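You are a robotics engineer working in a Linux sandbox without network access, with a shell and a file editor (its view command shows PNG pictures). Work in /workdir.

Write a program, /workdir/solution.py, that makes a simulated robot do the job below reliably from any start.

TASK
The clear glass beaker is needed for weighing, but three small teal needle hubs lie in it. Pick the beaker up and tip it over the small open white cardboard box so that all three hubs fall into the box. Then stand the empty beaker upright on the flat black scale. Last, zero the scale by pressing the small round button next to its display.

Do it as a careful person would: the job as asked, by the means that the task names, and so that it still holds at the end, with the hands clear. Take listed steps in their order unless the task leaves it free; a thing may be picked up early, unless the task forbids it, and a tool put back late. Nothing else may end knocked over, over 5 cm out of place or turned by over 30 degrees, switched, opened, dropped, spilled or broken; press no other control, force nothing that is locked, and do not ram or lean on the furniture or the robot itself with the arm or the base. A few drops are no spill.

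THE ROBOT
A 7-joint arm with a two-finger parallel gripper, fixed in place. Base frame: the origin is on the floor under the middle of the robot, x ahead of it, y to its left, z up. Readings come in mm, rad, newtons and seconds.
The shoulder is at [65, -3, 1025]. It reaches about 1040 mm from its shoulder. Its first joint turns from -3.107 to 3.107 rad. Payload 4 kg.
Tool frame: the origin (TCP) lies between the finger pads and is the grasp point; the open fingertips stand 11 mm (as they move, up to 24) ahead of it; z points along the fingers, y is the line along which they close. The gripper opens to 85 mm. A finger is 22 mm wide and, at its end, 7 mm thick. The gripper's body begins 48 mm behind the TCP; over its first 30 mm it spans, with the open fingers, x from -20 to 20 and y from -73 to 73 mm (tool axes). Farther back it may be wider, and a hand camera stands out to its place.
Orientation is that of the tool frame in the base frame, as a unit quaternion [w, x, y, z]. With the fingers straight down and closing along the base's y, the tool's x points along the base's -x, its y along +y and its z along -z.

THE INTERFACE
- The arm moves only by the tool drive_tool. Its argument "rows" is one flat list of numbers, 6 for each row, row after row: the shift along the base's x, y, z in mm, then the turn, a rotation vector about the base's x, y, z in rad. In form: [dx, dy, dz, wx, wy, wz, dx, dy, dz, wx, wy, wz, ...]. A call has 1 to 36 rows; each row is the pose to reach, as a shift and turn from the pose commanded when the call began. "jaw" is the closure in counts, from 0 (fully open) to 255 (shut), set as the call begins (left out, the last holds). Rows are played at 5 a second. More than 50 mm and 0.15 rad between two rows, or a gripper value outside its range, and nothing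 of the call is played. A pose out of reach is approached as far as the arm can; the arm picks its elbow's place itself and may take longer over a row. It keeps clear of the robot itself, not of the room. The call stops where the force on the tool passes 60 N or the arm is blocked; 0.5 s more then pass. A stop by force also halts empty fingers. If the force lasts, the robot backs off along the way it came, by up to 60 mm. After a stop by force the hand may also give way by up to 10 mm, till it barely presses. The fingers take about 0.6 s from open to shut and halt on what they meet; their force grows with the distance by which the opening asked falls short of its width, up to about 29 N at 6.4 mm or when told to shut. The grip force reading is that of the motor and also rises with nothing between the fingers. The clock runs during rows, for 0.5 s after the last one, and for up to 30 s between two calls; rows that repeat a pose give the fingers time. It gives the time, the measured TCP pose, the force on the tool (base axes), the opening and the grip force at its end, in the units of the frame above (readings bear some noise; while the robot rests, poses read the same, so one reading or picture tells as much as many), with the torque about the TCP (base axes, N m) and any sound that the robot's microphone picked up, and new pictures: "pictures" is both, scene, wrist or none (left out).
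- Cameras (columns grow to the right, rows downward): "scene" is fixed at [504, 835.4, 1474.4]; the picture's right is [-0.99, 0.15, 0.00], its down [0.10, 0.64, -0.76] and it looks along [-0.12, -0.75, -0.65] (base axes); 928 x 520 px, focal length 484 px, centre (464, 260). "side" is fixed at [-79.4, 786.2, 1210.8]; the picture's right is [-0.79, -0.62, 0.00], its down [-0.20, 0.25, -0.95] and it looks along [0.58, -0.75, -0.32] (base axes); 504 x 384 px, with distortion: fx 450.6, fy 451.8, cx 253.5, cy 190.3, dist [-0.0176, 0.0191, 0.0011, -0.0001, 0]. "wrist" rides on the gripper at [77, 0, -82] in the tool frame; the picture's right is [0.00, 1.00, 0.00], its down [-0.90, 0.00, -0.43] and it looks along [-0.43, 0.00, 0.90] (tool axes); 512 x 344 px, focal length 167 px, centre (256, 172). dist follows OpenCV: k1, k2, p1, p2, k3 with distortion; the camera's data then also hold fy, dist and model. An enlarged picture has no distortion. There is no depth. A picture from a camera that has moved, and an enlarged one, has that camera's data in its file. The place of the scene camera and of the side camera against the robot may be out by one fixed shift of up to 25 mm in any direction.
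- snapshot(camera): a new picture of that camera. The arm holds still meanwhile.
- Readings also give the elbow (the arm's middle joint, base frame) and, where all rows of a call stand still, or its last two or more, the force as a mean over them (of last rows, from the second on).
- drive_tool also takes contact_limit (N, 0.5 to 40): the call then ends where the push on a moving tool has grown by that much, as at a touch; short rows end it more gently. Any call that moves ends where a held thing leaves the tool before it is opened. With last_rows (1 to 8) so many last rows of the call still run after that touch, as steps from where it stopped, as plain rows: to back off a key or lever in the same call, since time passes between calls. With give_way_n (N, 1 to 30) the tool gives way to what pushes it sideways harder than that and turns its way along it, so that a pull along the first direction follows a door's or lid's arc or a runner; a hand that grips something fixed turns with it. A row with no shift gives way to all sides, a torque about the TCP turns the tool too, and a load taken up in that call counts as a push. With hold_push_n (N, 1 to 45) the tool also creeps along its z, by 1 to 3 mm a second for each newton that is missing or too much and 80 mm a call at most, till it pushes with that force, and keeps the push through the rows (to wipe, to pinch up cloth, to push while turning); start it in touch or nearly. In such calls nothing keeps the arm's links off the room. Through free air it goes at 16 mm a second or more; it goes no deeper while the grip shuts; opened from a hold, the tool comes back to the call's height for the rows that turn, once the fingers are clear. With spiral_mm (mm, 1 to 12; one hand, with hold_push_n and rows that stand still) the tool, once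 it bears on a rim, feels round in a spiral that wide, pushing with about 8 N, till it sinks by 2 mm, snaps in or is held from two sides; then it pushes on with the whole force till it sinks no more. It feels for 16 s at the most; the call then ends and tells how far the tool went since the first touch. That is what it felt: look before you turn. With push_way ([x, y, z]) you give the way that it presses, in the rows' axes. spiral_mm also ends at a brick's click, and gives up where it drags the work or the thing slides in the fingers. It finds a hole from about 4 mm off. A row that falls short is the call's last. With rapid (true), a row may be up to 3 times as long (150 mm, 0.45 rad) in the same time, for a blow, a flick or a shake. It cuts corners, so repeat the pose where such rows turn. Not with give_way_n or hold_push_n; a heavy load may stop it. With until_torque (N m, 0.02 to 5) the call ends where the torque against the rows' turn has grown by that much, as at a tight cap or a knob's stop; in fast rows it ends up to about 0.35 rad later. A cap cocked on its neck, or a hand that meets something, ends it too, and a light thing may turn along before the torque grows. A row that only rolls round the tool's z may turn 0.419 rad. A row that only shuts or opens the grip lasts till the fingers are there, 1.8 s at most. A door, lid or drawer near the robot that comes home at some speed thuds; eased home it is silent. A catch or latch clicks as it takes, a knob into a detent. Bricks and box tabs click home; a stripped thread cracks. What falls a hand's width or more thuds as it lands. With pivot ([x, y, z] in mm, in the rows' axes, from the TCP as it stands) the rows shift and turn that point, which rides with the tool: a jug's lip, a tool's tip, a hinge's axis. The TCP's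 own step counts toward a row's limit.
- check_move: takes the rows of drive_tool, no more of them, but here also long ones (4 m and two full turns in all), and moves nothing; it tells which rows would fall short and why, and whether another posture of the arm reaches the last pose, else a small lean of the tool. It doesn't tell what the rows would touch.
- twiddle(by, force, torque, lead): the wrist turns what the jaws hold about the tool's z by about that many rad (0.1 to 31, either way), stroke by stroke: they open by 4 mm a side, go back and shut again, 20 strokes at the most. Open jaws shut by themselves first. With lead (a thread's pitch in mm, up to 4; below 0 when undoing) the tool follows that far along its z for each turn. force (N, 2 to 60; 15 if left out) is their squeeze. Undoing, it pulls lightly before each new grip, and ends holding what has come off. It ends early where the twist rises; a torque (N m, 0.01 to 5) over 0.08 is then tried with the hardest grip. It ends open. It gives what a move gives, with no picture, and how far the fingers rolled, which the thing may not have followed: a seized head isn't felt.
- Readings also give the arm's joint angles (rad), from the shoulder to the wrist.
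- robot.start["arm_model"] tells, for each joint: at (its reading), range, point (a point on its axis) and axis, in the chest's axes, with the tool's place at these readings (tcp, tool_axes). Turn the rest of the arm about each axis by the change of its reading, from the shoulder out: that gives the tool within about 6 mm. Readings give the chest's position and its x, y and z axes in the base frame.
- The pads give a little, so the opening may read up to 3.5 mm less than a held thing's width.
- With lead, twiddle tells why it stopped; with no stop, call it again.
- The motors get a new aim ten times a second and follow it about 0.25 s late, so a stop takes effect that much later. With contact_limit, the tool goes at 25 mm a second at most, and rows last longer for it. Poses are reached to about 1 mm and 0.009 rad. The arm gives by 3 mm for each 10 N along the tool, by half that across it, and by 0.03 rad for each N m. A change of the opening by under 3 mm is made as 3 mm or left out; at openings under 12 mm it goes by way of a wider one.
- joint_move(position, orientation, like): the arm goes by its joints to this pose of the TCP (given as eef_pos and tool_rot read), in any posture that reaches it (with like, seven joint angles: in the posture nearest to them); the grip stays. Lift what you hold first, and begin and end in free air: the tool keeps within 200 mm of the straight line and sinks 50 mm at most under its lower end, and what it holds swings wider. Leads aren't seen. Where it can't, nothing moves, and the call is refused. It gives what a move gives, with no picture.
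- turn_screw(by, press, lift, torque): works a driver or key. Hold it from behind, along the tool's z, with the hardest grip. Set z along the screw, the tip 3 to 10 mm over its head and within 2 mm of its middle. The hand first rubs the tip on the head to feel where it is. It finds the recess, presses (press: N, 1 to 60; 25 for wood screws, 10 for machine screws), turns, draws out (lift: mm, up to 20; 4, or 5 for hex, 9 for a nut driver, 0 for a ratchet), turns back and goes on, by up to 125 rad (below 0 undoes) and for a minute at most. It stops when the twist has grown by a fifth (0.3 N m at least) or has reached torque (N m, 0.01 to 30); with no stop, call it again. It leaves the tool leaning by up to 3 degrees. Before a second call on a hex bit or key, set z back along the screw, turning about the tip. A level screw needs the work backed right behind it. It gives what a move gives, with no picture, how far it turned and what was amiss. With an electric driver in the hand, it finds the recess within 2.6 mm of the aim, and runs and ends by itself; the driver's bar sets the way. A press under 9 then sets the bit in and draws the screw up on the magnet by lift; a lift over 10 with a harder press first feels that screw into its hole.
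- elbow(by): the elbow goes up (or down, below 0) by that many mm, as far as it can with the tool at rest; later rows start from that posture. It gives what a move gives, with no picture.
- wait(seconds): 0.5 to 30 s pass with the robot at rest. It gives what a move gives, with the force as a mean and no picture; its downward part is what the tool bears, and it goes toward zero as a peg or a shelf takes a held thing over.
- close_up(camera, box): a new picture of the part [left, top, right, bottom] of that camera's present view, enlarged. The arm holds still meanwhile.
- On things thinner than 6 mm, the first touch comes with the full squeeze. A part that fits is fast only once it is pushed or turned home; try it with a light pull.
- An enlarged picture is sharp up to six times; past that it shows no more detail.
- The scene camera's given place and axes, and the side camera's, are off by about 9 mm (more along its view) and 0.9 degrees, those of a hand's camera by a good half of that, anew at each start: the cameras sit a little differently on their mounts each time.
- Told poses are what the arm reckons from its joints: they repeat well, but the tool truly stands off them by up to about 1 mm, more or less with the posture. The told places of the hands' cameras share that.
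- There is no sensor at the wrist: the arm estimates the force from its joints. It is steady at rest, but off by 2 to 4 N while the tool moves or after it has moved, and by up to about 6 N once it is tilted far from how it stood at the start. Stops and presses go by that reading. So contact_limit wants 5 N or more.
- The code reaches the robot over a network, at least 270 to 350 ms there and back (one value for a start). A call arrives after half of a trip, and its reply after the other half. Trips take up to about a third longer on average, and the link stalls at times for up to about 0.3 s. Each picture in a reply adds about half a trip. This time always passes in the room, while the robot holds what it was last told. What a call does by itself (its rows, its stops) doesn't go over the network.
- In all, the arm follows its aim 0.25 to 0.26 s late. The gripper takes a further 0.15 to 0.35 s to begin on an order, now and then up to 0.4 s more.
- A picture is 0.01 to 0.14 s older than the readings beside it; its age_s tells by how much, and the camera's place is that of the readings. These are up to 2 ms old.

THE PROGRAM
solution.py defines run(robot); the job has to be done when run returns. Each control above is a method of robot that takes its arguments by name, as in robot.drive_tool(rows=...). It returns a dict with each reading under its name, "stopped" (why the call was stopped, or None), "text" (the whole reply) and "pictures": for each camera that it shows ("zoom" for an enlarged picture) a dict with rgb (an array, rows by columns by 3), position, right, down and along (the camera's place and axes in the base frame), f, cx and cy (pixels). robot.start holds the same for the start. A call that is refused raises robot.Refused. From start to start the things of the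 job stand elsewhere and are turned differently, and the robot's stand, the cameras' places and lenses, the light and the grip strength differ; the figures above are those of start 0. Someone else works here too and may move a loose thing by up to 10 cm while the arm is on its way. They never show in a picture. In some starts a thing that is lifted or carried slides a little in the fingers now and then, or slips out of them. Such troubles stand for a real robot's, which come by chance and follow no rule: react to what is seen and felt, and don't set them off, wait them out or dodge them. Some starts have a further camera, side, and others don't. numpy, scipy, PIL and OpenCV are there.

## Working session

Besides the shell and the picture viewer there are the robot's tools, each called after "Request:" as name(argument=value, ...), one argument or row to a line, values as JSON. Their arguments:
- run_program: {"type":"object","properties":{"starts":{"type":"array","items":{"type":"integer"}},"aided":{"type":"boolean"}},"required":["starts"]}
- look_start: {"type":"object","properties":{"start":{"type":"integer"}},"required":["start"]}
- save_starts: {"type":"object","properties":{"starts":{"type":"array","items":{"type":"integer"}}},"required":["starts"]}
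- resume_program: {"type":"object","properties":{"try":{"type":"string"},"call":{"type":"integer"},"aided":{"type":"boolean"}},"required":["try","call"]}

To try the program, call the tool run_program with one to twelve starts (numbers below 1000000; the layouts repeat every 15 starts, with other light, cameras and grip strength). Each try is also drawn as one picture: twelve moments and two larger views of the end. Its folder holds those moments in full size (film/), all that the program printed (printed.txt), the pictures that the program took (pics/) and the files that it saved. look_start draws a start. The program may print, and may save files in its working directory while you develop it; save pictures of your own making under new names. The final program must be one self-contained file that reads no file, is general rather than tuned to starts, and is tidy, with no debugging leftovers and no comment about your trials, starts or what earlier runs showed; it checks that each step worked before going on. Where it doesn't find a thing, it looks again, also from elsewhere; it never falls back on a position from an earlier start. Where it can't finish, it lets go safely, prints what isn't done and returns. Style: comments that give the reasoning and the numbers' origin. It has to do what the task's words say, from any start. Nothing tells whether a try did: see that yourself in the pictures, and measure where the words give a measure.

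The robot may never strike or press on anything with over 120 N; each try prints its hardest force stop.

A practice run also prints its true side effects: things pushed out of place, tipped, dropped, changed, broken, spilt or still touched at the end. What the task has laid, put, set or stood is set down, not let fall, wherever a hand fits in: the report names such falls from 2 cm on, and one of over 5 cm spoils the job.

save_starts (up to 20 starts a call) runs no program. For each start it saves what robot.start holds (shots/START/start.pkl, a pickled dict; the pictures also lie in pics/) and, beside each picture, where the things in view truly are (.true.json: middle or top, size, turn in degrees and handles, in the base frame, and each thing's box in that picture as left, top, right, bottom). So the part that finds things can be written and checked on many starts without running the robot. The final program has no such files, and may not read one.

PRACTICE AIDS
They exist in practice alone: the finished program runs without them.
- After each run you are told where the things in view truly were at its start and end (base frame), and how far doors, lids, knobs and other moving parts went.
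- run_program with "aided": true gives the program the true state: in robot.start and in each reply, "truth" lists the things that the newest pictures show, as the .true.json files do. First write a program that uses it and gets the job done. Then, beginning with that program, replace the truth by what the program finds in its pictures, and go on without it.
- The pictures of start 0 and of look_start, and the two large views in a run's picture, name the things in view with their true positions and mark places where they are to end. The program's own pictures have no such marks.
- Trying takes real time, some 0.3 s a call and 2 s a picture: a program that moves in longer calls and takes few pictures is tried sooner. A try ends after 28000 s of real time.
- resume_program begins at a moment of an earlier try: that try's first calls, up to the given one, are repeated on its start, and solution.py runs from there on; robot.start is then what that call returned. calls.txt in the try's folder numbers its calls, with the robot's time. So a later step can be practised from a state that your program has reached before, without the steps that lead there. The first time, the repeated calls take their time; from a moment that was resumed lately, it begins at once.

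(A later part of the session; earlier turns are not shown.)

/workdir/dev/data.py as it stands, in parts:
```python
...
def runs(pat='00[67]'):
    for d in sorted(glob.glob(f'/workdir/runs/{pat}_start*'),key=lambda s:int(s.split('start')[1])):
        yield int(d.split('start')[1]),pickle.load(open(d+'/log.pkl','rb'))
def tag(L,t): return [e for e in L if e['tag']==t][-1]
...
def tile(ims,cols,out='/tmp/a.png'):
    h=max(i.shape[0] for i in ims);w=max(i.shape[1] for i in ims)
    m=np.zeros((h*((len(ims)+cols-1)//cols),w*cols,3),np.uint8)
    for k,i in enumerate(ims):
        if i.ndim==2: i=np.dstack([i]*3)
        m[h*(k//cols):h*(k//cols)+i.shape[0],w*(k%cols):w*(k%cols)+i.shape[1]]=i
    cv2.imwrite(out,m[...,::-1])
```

```bash
cd /workdir; ls; ls dev; cat dev/motion.py
```

```text
dev
pics
runs
shots
solution.py
start0
aided.py
base0.py
data.py
lib.py
mont.py
motion.py
quiet.py
vision.py
import numpy as np, cv2, pickle, time
from dataclasses import dataclass
from scipy.spatial.transform import Rotation

TABLE = 750.0
BEAKER_R, BEAKER_H = 35.2, 95.0
BOX_L, BOX_W, BOX_H = 105.0, 85.0, 58.0
SCALE_W, SCALE_L, SCALE_H = 170.0, 220.0, 18.0
UP = np.array([0.0, 0.0, 1.0])
SHOULDER = np.array([60.0, 0.0, 1025.0])
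UPPER_ARM, FOREARM, HAND = 421.0, 314.0, 310.0
GRIP_LEAN, GRIP_HEIGHT, GRIP_AHEAD = 70.0, 66.0, 2.0

def turn(axis, degrees):
    return Rotation.from_euler(axis, degrees, degrees=True).as_matrix()
def tool_axes(heading, lean):
    return turn('z', heading) @ turn('y', -lean) @ np.diag([1.0, -1.0, -1.0])
def level(heading):
    return turn('z', heading)[:, 0]
def wrap(degrees):
    return (degrees + 180.0) % 360.0 - 180.0
def bearing(p):
    return np.degrees(np.arctan2(p[1] - SHOULDER[1], p[0] - SHOULDER[0]))
def rotvec(R):
    return Rotation.from_matrix(R).as_rotvec()
def between(a, b, step=40.0, swing=0.12):
    w = rotvec(b[1] @ a[1].T)
    n = max(1, int(np.ceil(max(np.linalg.norm(b[0] - a[0]) / step, np.linalg.norm(w) / swing))))
    return [(a[0] + (b[0] - a[0]) * i / n, Rotation.from_rotvec(w * i / n).as_matrix() @ a[1]) for i in range(1, n + 1)]

def posture(pose, bend):
    p, R = pose
    w = p - HAND * R[:, 2] - SHOULDER
    j1 = np.arctan2(w[1], w[0])
    j4 = np.arccos(np.clip((w @ w - UPPER_ARM ** 2 - FOREARM ** 2) / (2 * UPPER_ARM * FOREARM), -1, 1))
    j2 = np.arctan2(np.hypot(w[0], w[1]), w[2]) - np.arctan2(FOREARM * np.sin(j4), UPPER_ARM + FOREARM * np.cos(j4))
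    M = (turn('z', np.degrees(j1)) @ turn('y', np.degrees(j2 + j4))).T @ R @ np.diag([-1.0, -1.0, 1.0])
    j5 = -np.arctan2(bend * M[1, 2], bend * M[0, 2])
    j6 = bend * np.arccos(np.clip(M[2, 2], -1, 1))
    j7 = -np.arctan2(bend * M[2, 1], -bend * M[2, 0])
    return np.array([j1, j2, 0.0, j4, j5, j6, j7])

def joint_room(pose, bend):
    j = posture(pose, bend)
    return min(2.53 - j[3], j[3] - 0.4, 2.0 - abs(j[1]), 2.9 - abs(j[4]), 2.04 - abs(j[5]), bend * j[5] - 0.1, 3.3 - abs(j[6]))

def hand_balls(opening):
    y = opening / 2 + 6
    tip = 11 + 13 * (1 - opening / 85) ** 0.5
    balls = [(0, 0, z, 38) for z in (-115, -150, -185, -220)] + [(0, 0, z, 50) for z in (-270, -320)]
    balls += [(-36, 0, -95, 22), (-36, 0, -112, 22), (80, 0, -100, 25), (55, 0, -120, 16)]
    for s in (-1, 1):
        balls += [(0, s * y, z, 13) for z in (tip - 10, tip - 25)]
        balls += [(0, s * (y + 9), tip - 52, 18), (0, s * (y / 3 + 43), -70, 17), (0, s * 52, -90, 17), (0, s * 18, -72, 23), (58, s * 25, -152, 22)]
    return np.array(balls, float)

@dataclass
class Solid:
    xy: np.ndarray
    top: float
    radius: float = 0.0
    half: tuple = (0.0, 0.0)
    yaw: float = 0.0
    def distance(self, points):
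        local = (points[..., :2] - self.xy) @ turn('z', self.yaw)[:2, :2]
        side = np.linalg.norm(np.maximum(np.abs(local) - self.half, 0), axis=-1) - self.radius
        return np.hypot(np.maximum(side, 0), np.maximum(points[..., 2] - self.top, 0))

STAND = [Solid(np.array([20.0, 30.0]), 900.0, half=(150, 170)), Solid(SHOULDER[:2], 1150.0, 70.0)]

def clearance(poses, balls, solids):
    p = np.array([q[0] for q in poses]); R = np.array([q[1] for q in poses])
    points = p[:, None] + balls[:, :3] @ R.transpose(0, 2, 1)
    gap = points[..., 2] - TABLE
    for s in solids:
        gap = np.minimum(gap, s.distance(points))
    return (gap - balls[:, 3]).min()

@dataclass
class Hold:
    rim: np.ndarray
    lean: float
    @property
    def axis(self):
        return np.array([np.sin(np.radians(self.lean)), 0.0, -np.cos(np.radians(self.lean))])
    def upright(self, foot, heading):
        R = tool_axes(heading, self.lean)
        return np.asarray(foot, float) + BEAKER_H * UP - R @ self.rim, R
    def balls(self):
        side = np.array([0.0, 1.0, 0.0]); out = np.cross(self.axis, side)
        return np.array([(*(self.rim - self.axis * d + (BEAKER_R - 3) * (np.cos(a) * side + np.sin(a) * out)), 4.0)
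                         for d in (3, 25, 48, 70, 92) for a in np.arange(16) * np.pi / 8])

def planned_hold():
    hold = Hold(np.zeros(3), GRIP_LEAN)
    hold.rim = hold.axis * (BEAKER_H - GRIP_HEIGHT) + [0, 0, GRIP_AHEAD]
    return hold

class Short(Exception): pass

class Arm:
    def __init__(self, robot):
        self.robot = robot
        self.take(robot.start)
        self.aim = self.pose
    def take(self, reply):
        self.reply = reply
        w, x, y, z = reply['tool_rot']
        self.pose = np.array(reply['eef_pos'], float), Rotation.from_quat([x, y, z, w]).as_matrix()
    def rows(self, poses):
        p0, R0 = self.aim
        return [float(v) for p, R in poses for v in (*(p - p0), *rotvec(R @ R0.T))]
    def reaches(self, poses):
        return 'fall short' not in self.robot.check_move(rows=self.rows(poses))['text']
    def move(self, *poses, step=40.0, swing=0.12, **options):
        path = []
        for pose in poses:
            path += between(path[-1] if path else self.aim, pose, step, swing)
        for i in range(0, len(path), 36):
            part = path[i:i + 36]
            self.take(self.robot.drive_tool(rows=self.rows(part), **options))
            off = np.linalg.norm(self.pose[0] - part[-1][0]), np.linalg.norm(rotvec(self.pose[1] @ part[-1][1].T))
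            r=self.reply; print('  mv', np.round(part[-1][0]), np.round(off, 3), r['joint angles'], r['wrist_force'], r['grip_width'], r['time'], r['stopped'] or '')
            if r['stopped'] or off[0] > 4 or off[1] > 0.04:
                self.aim = self.pose
                return False
            self.aim = part[-1]
        return True
    def shift(self, by, **options):
        return self.move((self.aim[0] + by, self.aim[1]), **options)
    def jaw(self, counts):
        self.take(self.robot.drive_tool(rows=[0.0] * 6 * 5, jaw=counts))
    def swing_to(self, pose, bend):
        x, y, z, w = Rotation.from_matrix(pose[1]).as_quat()
        self.take(self.robot.joint_move(position=[float(v) for v in pose[0]], orientation=[float(v) for v in (w, x, y, z)], like=[float(v) for v in posture(pose, bend)]))
        r=self.reply; print('  jm', np.round(pose[0]), r['joint angles'], r['time'], r['stopped'] or '')
        self.aim = pose

def plan_side_approach(foot, hold, solids, prefer):
    best = None
    balls = hand_balls(85)
    for heading in prefer + np.arange(-120, 121, 5.0):
        p, R = hold.upright(foot, heading)
        back = p - 75 * level(heading) + 25 * UP
        poses = [(p, R), ((p + back) / 2, R), (back, R), (back + 90 * UP, R), (p + 90 * UP, R)]
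        room = min(joint_room(q, -1) for q in poses)
        if room < 0.05: continue
        gap = clearance(poses, balls, solids)
        score = min(gap, 25) + 60 * min(room, 0.25) - 0.06 * abs(heading - prefer)
        if best is None or score > best[0]:
            best = score, heading, gap, room
    print('approach', np.round(best, 2))
    return best[1]

def pour_path(hold, box, heading, way, solids):
    balls = np.vstack([hand_balls(2 * BEAKER_R), hold.balls()])
    path, tilts = [], []
    for roll in np.arange(0, 176, 5.0):
        R = tool_axes(heading, hold.lean + (GRIP_LEAN - hold.lean) * min(roll / 60, 1)) @ turn('z', way * roll)
        axis = R @ hold.axis
        tilt = np.degrees(np.arccos(np.clip(axis[2], -1, 1)))
        flow = axis * [1, 1, 0] if tilt > 3 else way * R[:, 1]
        flow = flow / np.linalg.norm(flow)
        lip = R @ hold.rim + BEAKER_R * (flow * np.cos(np.radians(tilt)) - UP * np.sin(np.radians(tilt)))
        p = np.array([*box.xy, box.top]) - 12 * flow - lip
        while clearance([(p, R)], balls, [box]) < 10:
            p = p + 2 * UP
        path.append((p, R)); tilts.append(tilt)
        if tilt >= 130: break
    return path, np.array(tilts), clearance(path, balls, solids)

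def plan_pour(hold, box, solids, heading_now):
    plans = []
    for heading in bearing(box.xy) + np.arange(-75, 91, 15.0):
        for way in (-1, 1):
            path, tilts, gap = pour_path(hold, box, heading, way, solids)
            room = min(joint_room(q, -1) for q in path[::3] + path[-1:])
            j7 = posture(path[0], -1)[6] - way * np.radians(5 * (len(path) - 1))
            room = min(room, 3.3 - abs(j7))
            score = min(gap, 30) + 60 * min(room, 0.4) - 0.05 * abs(heading - heading_now)
            if room > 0.05 and gap > 8:
                plans.append((score, heading, way, path, tilts, gap, room))
    plans.sort(key=lambda q: -q[0])
    return plans

def carry_path(hold, start, goal, solids):
    balls = np.vstack([hand_balls(2 * BEAKER_R), hold.balls()])
    ends = []
    for xy, heading in (start, goal):
        p, R = hold.upright((*xy[:2], 0), heading)
        w = p - HAND * R[:, 2]
        ends.append([bearing(w), np.linalg.norm((w - SHOULDER)[:2]), heading])
    for z in TABLE + np.arange(20, 260, 10.0):
        path = []
        for angle, radius, heading in np.linspace(*ends, 15):
            p, R = hold.upright((0, 0, z), heading)
            path.append((np.array([*(SHOULDER + radius * level(angle) + HAND * R[:, 2])[:2], p[2]]), R))
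        if clearance(path, balls, solids) >= 18: break
    print('carry at', z, 'room', round(min(joint_room(q, -1) for q in path), 2))
    return path

def plan_press(button, solids):
    best = None
    balls = hand_balls(0)
    balls = balls[balls[:, 2] < -20]
    for heading in bearing(button) + np.arange(-120, 121, 10.0):
        R = tool_axes(heading, 0)
        poses = [(button + (24 + z) * UP, R) for z in (0, 30, 60, 100)]
        score = min(clearance(poses, balls, solids), 30) - 0.03 * abs(heading - bearing(button))
        if best is None or score > best[0]: best = score, heading
    print('press', best)
    return best[1]
```

```bash
cd /workdir; cat dev/aided.py; cat dev/quiet.py
```

```text
class Eyes:
    def __init__(s, arm): s.arm=arm; s.log=[]; s.T={}; s.upd(arm.robot.start)
    def upd(s,r):
        for t in r.get('truth',[]): s.T[t['name']]=t
    def snap(s,tag,box=None,cam='wrist'):
        r=s.arm.robot.snapshot(camera=cam) if box is None else s.arm.robot.close_up(camera=cam,box=[int(v) for v in box])
        pic=r['pictures'][cam if box is None else 'zoom']; s.upd(r)
        s.log.append(dict(tag=tag,pic=pic,pose=s.arm.pose,truth=r.get('truth'),width=s.arm.reply['grip_width'],cam=cam))
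        b=[t for t in r['truth'] if t['name']=='lab beaker']
        if b and s.arm.reply['grip_width']<80 and s.arm.reply['grip_width']>50:
            p,R=s.arm.pose; print('   ',tag,'beaker in tool',np.round(R.T@(np.array(b[0]['centre'])-p),1),'tilt',b[0]['tilt'], 'hubs',[t['centre'] for t in r['truth'] if 'hub' in t['name']])
        return pic
    def zoom(s,tag,P,size):
        pic=s.snap(tag); d=P-pic['position']; z=d@pic['along']
        u,v=pic['cx']+pic['f']*(d@pic['right'])/z,pic['cy']+pic['f']*(d@pic['down'])/z
        h=np.clip(size*pic['f']/z,29,172); w=h*512/344
        u=np.clip(u,w,512-w); v=np.clip(v,h,344-h)
        s.snap(tag+'_z',[u-w,v-h,u+w,v+h])
    def xy(s,n): t=s.T[n]; return np.array(t.get('centre',t.get('top')),float)[:2]
    def box(s): return Solid(s.xy('needle box'),TABLE+BOX_H,0,(BOX_L/2,BOX_W/2),s.T['needle box']['yaw'])
    def others(s):
        pan=s.xy('kitchen scale pan')
        return STAND+[Solid(pan+[85,-178],TABLE+120,31),Solid(pan+[85,-178],TABLE+151,17),Solid(pan+[235,-138],TABLE+170,70),Solid(pan+[0,-18],TABLE+SCALE_H,0,(85,110))]

def job(arm,e):
    for k,(p,hd,ln) in enumerate((([400,330,1060],45,25),([400,0,1060],0,30),([560,-160,1050],80,35))):
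        arm.swing_to((np.array(p,float),tool_axes(hd,ln)),1)
        e.snap(f'survey{k}'); e.snap(f'fingers{k}',[160,170,352,299])
    hold=planned_hold()
    def foot(): return np.array([*e.xy('lab beaker'),TABLE])
    for attempt in range(3):
        f=foot(); print('beaker',f,'box',e.box().xy)
        hd=plan_side_approach(f,hold,e.others()+[e.box()],bearing(f)+15)
        p,R=hold.upright(f,hd); back=p-75*level(hd)+25*UP
        if attempt==0: arm.swing_to((back+170*UP,R),-1)
        arm.move((back+90*UP,R)); e.zoom('above',f+95*UP,70)
        if np.linalg.norm(foot()-f)>5: print('MOVED above',foot()); continue
        arm.move((back,R)); e.zoom('pre',f+95*UP,50)
        if np.linalg.norm(foot()-f)>5: print('MOVED pre',foot()); arm.move((back+90*UP,R)); continue
        arm.move((p,R),step=10); e.snap('at')
        if np.linalg.norm(foot()-f)>5: print('MOVED at',foot()); arm.move((back,R),(back+90*UP,R)); continue
        arm.jaw(255); e.snap('shut')
        ok=arm.shift(20*UP,step=8); e.snap('lift')
        if not ok or arm.reply['grip_width']<60:
            print('LOST at lift',arm.reply['text'],e.T['lab beaker']); arm.jaw(0); arm.move((back,R),(back+90*UP,R)); e.snap('lost'); continue
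        break
    for attempt in range(2):
        box=e.box(); t0=time.time()
        plans=plan_pour(hold,box,e.others(),hd)
        _,ph,way,path,tilts,gap,room=plans[0]; print('pour',ph,way,round(gap),round(room,2),len(plans),round(time.time()-t0,1))
        p,R=path[0]; goal=p+R@hold.rim
        p,R=arm.aim; now=p+R@hold.rim
        if not arm.move(*carry_path(hold,(now,hd),(goal,ph),e.others()+[box]),path[0],step=30): print('LOST carry',arm.reply['text']); e.snap('lost'); print(e.T['lab beaker']); return
        hd=ph
        e.snap('overbox'); print(arm.robot.check_move(rows=arm.rows(path))['text'])
        k=int(np.searchsorted(tilts,55))
        arm.move(*path[1:k]); e.snap('tilt55')
        if np.linalg.norm(e.box().xy-box.xy)>5: print('BOX MOVED',e.box().xy); arm.move(*path[k-1::-1]); continue
        break
    for th in (85,95,105,115,125,200):
        k2=int(np.searchsorted(tilts,th))
        if k2>k: arm.move(*path[k:k2],swing=0.05); e.snap(f'tilt{th}'); k=k2
    arm.move(*path[::-1]); e.snap('up')
    arm.shift(-90*level(hd)+40*UP); e.zoom('check',np.array([*box.xy,TABLE+20]),80)
    pan=np.array([*e.xy('kitchen scale pan'),TABLE+SCALE_H])
    sh=plan_side_approach(pan,hold,e.others(),bearing(pan))
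    p,R=arm.aim; now=p+R@hold.rim
    if not arm.move(*carry_path(hold,(now,hd),(pan,sh),e.others()+[box]),step=30): print('LOST carry2',arm.reply['text']); e.snap('lost'); print(e.T['lab beaker']); return
    e.snap('overscale')
    arm.move(hold.upright(pan+25*UP,sh)); e.snap('low')
    arm.move(hold.upright(pan-8*UP,sh),step=2.5,contact_limit=6); print('touch at',arm.pose[0]-hold.upright(pan,sh)[0]); e.snap('down')
    arm.jaw(0); e.snap('open')
    arm.shift(-75*level(sh)+25*UP,step=15); e.snap('off')
    arm.shift(150*UP,jaw=255)
    button=np.array([*e.xy('kitchen scale tare button'),TABLE+21])
    bh=plan_press(button,e.others()[:-1]+[Solid(pan[:2],pan[2]+95,40)])
    R=tool_axes(bh,0)
    arm.swing_to((button+250*UP,R),1); e.zoom('scalehigh',button+[-40,20,0],90)
    arm.move((button+(24+50)*UP,R)); e.zoom('button',button+[-25,0,0],60)
    arm.move((button+(24+8)*UP,R))
    arm.move((button+(24-8)*UP,R),step=1.5,contact_limit=6); print('press at',arm.pose[0]-button,'click' in arm.reply['text'])
    arm.move((button+(24+50)*UP,R)); e.zoom('pressed',button+[-25,0,0],60)
    arm.move((button+250*UP,R)); e.zoom('end',button+[-40,20,0],90)

def run(robot):
    arm=Arm(robot); e=Eyes(arm)
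    try: job(arm,e)
    finally: pickle.dump(e.log,open('log.pkl','wb'))
import builtins as _b
def print(*a):
    with open('trace.txt','a') as f: _b.print(*a,file=f)
```

```bash
cd /workdir; cat dev/vision.py; cat dev/data.py dev/lib.py dev/mont.py; cat /tmp/t.py
```

```text
from scipy.optimize import least_squares

CAMERA_AT = np.array([77.0, 0.0, -81.1])
CAMERA_AXES = turn('y', -25.52) @ turn('z', 90)
NO_ERROR = np.zeros(3), np.eye(3)

class View:
    def __init__(self, picture, mount=NO_ERROR):
        self.rgb = np.asarray(picture['rgb'])
        self.log = np.log(cv2.GaussianBlur(self.rgb.astype(np.float32), (0, 0), 0.6) + 12)
        self.f = picture['f']
        self.middle = np.array([picture['cx'], picture['cy']]) - 0.5
        told = np.column_stack([picture[k] for k in ('right', 'down', 'along')])
        R = Rotation.from_matrix(told @ CAMERA_AXES.T).as_matrix()
        self.tool = np.asarray(picture['position']) - R @ CAMERA_AT, R
        self.remount(mount)
    def remount(self, mount):
        self.position, R = compose(self.tool, compose(mount, (CAMERA_AT, np.eye(3))))
        self.axes = R @ CAMERA_AXES
    def pixels(self, points):
        d = (points - self.position) @ self.axes
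        return self.middle + self.f * d[..., :2] / np.maximum(d[..., 2:], 1.0)
    def sample(self, points):
        uv = self.pixels(points).astype(np.float32)
        out = cv2.remap(self.log, uv.reshape(len(uv), -1, 2), None, cv2.INTER_LINEAR, borderValue=(np.nan,) * 3)
        return out.reshape(uv.shape[:-1] + (3,))
    def on_level(self, uv, z):
        ray = np.append((np.asarray(uv) - self.middle) / self.f, 1.0) @ self.axes.T
        return self.position + ray * (z - self.position[2]) / ray[2]

def compose(a, b):
    return a[0] + a[1] @ b[0], a[1] @ b[1]

def line(a, b, across, count):
    points = np.linspace(a, b, count)
    return np.stack([points, np.tile(np.subtract(b, a) / np.linalg.norm(np.subtract(b, a)), (count, 1)), np.tile(across, (count, 1))], 1)

def ring(radius, count, width, centre=(0, 0, 0)):
    out = np.array([level(a) for a in np.arange(count) * 360 / count])
    return np.stack([centre + radius * out, np.cross(UP, out), width * out], 1)

def rectangle(size, corner, count, width, centre=(0, 0, 0)):
    sides = []
    for k in range(4):
        out, along = level(90 * k), level(90 * k + 90)
        middle, end = centre + out * size[k % 2] / 2, along * (size[1 - k % 2] / 2 - corner)
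        sides.append(line(middle - end, middle + end, width * out, count))
    return np.vstack(sides)

def placed(outline, pose):
    moved = outline @ pose[1].T
    return moved[:, 0] + pose[0], moved[:, 1], moved[:, 2]

def dark_line(before, on, after):
    return np.nan_to_num(np.minimum(before.mean(-1), after.mean(-1)) - on.mean(-1)) / 0.12
def step_edge(before, on, after):
    return np.nan_to_num(np.abs(after - before).max(-1)) / 0.3

def strength(view, points, across, feature):
    return feature(*(view.sample(points + k * across) for k in (-1, 0, 1)))

def support(view, outline, poses, feature):
    p, R = np.array([q[0] for q in poses]), np.array([q[1] for q in poses]).transpose(0, 2, 1)
    return np.clip(strength(view, p[:, None] + outline[:, 0] @ R, outline[:, 2] @ R, feature), 0, 1).mean(1)

def refine(views, outline, feature, pose_of, start, spread, reaches=(2, 1.25, 1)):
    params = start = np.array(start, float)
    for reach in reaches:
        offsets = np.arange(-reach, reach + 0.1, 0.25)
        marks = []
        for view in views:
            points, along, across = placed(outline, pose_of(view, params))
            s = strength(view, points[:, None] + offsets[:, None] * across[:, None], across[:, None], feature)
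            s = cv2.GaussianBlur(np.maximum(s, 0).astype(np.float32), (7, 1), 1.3, borderType=cv2.BORDER_REPLICATE)
            k = np.clip((s * (1 - 0.3 * (offsets / reach) ** 2)).argmax(1), 1, len(offsets) - 2)
            a, b, c = (s[np.arange(len(s)), k + i] for i in (-1, 0, 1))
            at = offsets[k] + 0.25 * np.clip((c - a) / np.maximum(4 * b - 2 * a - 2 * c, 1e-6), -1, 1)
            tangent = view.pixels(points + along) - view.pixels(points)
            normal = tangent[:, ::-1] * [1, -1] / np.maximum(np.linalg.norm(tangent, axis=1, keepdims=True), 1e-9)
            marks.append((view.pixels(points + at[:, None] * across), normal * np.clip(b, 0, 1)[:, None]))
        def misfit(q):
            edges = [((view.pixels(placed(outline, pose_of(view, q))[0]) - uv) * normal).sum(1) for view, (uv, normal) in zip(views, marks)]
            return np.concatenate(edges + [0.5 * (q - start) / spread])
        params = least_squares(misfit, params, loss='soft_l1', f_scale=0.5).x
    return params

PADS = np.vstack([part for s in (-1, 1) for part in (
    line((10.5, s * 44.5, 9.3), (10.5, s * 47.5, 9.3), (0, 0, 1.2), 6),
    line((6, s * 42.6, 11.6), (-6, s * 42.6, 11.6), (0, 0.6 * s, -0.9), 8),
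    line((-11, s * 42.6, 6), (-11, s * 42.6, -22), (0, 0.8 * s, 0), 12),
    line((11, s * 44, 6), (11, s * 44, -22), (0, 0.6 * s, 0), 8),
    line((11, s * 49.1, 6), (11, s * 49.1, -10), (0, 0.6 * s, 0), 6))])

def find_mount(views):
    def pose_of(view, shift):
        return compose(view.tool, (shift, np.eye(3)))
    best = np.zeros(3)
    for step, count in ((1.5, 14), (0.5, 3)):
        grid = best + step * np.mgrid[(slice(-count, count + 1),) * 3].reshape(3, -1).T
        wide = PADS * [[1], [1], [max(1, step / 0.75)]]
        score = sum(support(v, wide, [pose_of(v, g) for g in grid], step_edge) for v in views)
        best = grid[score.argmax()]
    q = refine(views, PADS, step_edge, pose_of, best, 5, (2.5, 1.5, 1.25))
    fit = np.mean([support(v, PADS, [pose_of(v, q)], step_edge)[0] for v in views])
    return (-q, np.eye(3)), fit, q

def level_grid(middle, half, z, cell):
    nx, ny = (int(h / cell) for h in half)
    x, y = np.meshgrid(middle[0] + cell * np.arange(-nx, nx + 1), middle[1] + cell * np.arange(-ny, ny + 1), indexing='ij')
    return np.dstack([x, y, np.full(x.shape, float(z))])

def lying(q, z):
    return np.array([q[0], q[1], z]), turn('z', q[2] if len(q) > 2 else 0)

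def search(views, parts, z, middle, half, yaws, cell):
    rim = int(max(np.linalg.norm(outline[:, 0], axis=1).max() for outline, _ in parts) / cell) + 2
    grid = level_grid(middle, np.add(half, rim * cell), z, cell)
    nx, ny = np.subtract(grid.shape[:2], 2 * rim)
    maps, best = {}, (-1.0, None)
    for yaw in yaws:
        scores = np.ones((len(views), nx, ny), np.float32)
        for outline, feature in parts:
            total = np.zeros_like(scores)
            for point, _, across in zip(*placed(outline, (0, turn('z', yaw)))):
                width, way = round(np.linalg.norm(across), 1), int(np.degrees(np.arctan2(across[1], across[0])) // 15 % 12)
                if (feature, width, way) not in maps:
                    maps[feature, width, way] = np.array([np.clip(strength(v, grid, width * level(15 * way + 7.5), feature), 0, 1) for v in views])
                i, j = rim + np.round(point[:2] / cell).astype(int)
                total += maps[feature, width, way][:, i:i + nx, j:j + ny]
            scores *= total / len(outline)
        score = np.sort(scores, 0)[-2:].mean(0)
        i, j = np.unravel_index(score.argmax(), score.shape)
        if score[i, j] > best[0]:
            best = score[i, j], np.array([*grid[rim + i, rim + j, :2], yaw])
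            DEBUG['map'] = score
    return best
DEBUG={}

def warmth(colour):
    return colour[..., 0] - colour[..., 2]

def wood_warmth(view):
    return np.nanpercentile(warmth(view.sample(level_grid((600, 100), (150, 200), TABLE, 5))), 65)

def grey_test(wood):
    def grey(before, on, after):
        return np.nan_to_num(wood - 0.2 - warmth(on)) / 0.15
    return grey

def card_edge(before, on, after):
    light = np.nan_to_num(on.mean(-1) - np.maximum(before.mean(-1), after.mean(-1))) / 0.15
    return np.maximum(step_edge(before, on, after), light)

def patch(size, count):
    return np.vstack([line((-size[0] / 2, y, 0), (size[0] / 2, y, 0), (0, 1, 0), count) for y in np.linspace(-size[1] / 2, size[1] / 2, count)])

RIM = ring(34.3, 48, 2.5)
BOX_RIM = rectangle((BOX_L - 1, BOX_W - 1), 6, 10, 3.0)
BOX_INSIDE = patch((BOX_L - 16, BOX_W - 16), 4)
SCALE_RIM = rectangle((SCALE_W, SCALE_L), 25, 8, 4.0)
DISPLAY = rectangle((60, 24), 4, 5, 2.5, (0, -86, 0))
SCALE_INSIDE = patch((SCALE_W - 24, SCALE_L - 24), 4)
import pickle,glob,numpy as np,cv2
def runs(pat='00[67]'):
    for d in sorted(glob.glob(f'/workdir/runs/{pat}_start*'),key=lambda s:int(s.split('start')[1])):
        yield int(d.split('start')[1]),pickle.load(open(d+'/log.pkl','rb'))
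def tag(L,t): return [e for e in L if e['tag']==t][-1]
def truth(L,name,upto=None):
    for e in L:
        for t in e['truth'] or []:
            if t['name']==name: return t
def tile(ims,cols,out='/tmp/a.png'):
    h=max(i.shape[0] for i in ims);w=max(i.shape[1] for i in ims)
    m=np.zeros((h*((len(ims)+cols-1)//cols),w*cols,3),np.uint8)
    for k,i in enumerate(ims):
        if i.ndim==2: i=np.dstack([i]*3)
        m[h*(k//cols):h*(k//cols)+i.shape[0],w*(k%cols):w*(k%cols)+i.shape[1]]=i
    cv2.imwrite(out,m[...,::-1])
import sys; sys.path.insert(0,'/workdir/dev')
from data import *
exec(open('/workdir/dev/motion.py').read()); exec(open('/workdir/dev/vision.py').read())
np.set_printoptions(suppress=True,precision=2,linewidth=200)
def draw(view,outline,pose,im=None,col=(255,0,0),gam=0.7):
    if im is None: im=(255*(view.rgb/255.)**gam).astype(np.uint8)
    for u in view.pixels(placed(outline,pose)[0]): cv2.circle(im,tuple(np.clip(np.round(u),-999,9999).astype(int)),1,col,-1)
    return im
import sys
from PIL import Image
def mont(files,cols,out,scale=1.0):
    ims=[Image.open(f).convert('RGB') for f in files]
    ims=[i.resize((int(i.width*scale),int(i.height*scale)),Image.LANCZOS) for i in ims]
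    w=max(i.width for i in ims);h=max(i.height for i in ims)
    m=Image.new('RGB',(w*cols,h*((len(ims)+cols-1)//cols)))
    for k,i in enumerate(ims): m.paste(i,(w*(k%cols),h*(k//cols)))
    m.save(out)
if __name__=='__main__':
    mont(sys.argv[4:],int(sys.argv[2]),sys.argv[1],float(sys.argv[3]))
exec(open('dev/lib.py').read())
M=pickle.load(open('/tmp/mounts.pkl','rb'))
def second(ex):
    m=DEBUG['map'].copy(); i,j=np.unravel_index(m.argmax(),m.shape); m[max(0,i-ex):i+ex,max(0,j-ex):j+ex]=0; return m.max()
for n,L in runs():
    V=[View(tag(L,f'survey{k}')['pic'],M[n]) for k in range(3)]
    wood=wood_warmth(V[1]); grey=grey_test(wood)
    t=time.time(); s,q=search(V,[(RIM*[[1],[1],[1.6]],dark_line)],845,(620,50),(330,330),[0],2.0); t1=time.time()-t
    out=f"{n} wood {wood:.2f} beaker {s:.2f}/{second(10):.2f} {q[:2]-truth(L,'lab beaker')['centre'][:2]}"
    t=time.time(); s,q=search(V,[(BOX_RIM,card_edge),(BOX_INSIDE,grey)],808,(650,50),(330,330),range(0,180,5),3.0); t2=time.time()-t
    T=truth(L,'needle box'); out+=f" box {s:.2f}/{second(15):.2f} {q[:2]-T['centre'][:2]} {(q[2]-T['yaw']+90)%180-90}"
    t=time.time(); s,q=search(V,[(SCALE_RIM,step_edge),(DISPLAY,step_edge),(SCALE_INSIDE,grey)],768,(550,250),(250,400),range(0,360,5),3.0); t3=time.time()-t
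    T=truth(L,'kitchen scale pan'); out+=f" scale {s:.2f}/{second(15):.2f} {q[:2]-T['top'][:2]+[0,18]} {q[2]}"
    print(out)
print(t1,t2,t3)
```

```bash
cd /workdir; ls runs; cat > /tmp/v.py <<'E'
exec(open('dev/lib.py').read())
R=dict(runs())
ims=[]
for n in (6,1,9):
    L=R[n]
    for t in ('survey0','survey1','survey2'): ims.append(tag(L,t)['pic']['rgb'])
tile(ims,3)
ims=[]
L=R[14]
for t in ('above','above_z','pre','pre_z','at','lift','overbox','tilt55','tilt200','check_z','overscale','low'): ims.append(tag(L,t)['pic']['rgb'])
tile(ims,3,'/tmp/b.png')
E
python3 /tmp/v.py
```

```text
002_start0
003_start0
004_start3
005_start0
006_start1
006_start2
006_start3
006_start4
006_start5
006_start6
006_start7
006_start8
007_start10
007_start11
007_start12
007_start13
007_start14
007_start15
007_start16
007_start17
007_start18
007_start19
007_start20
007_start9
```

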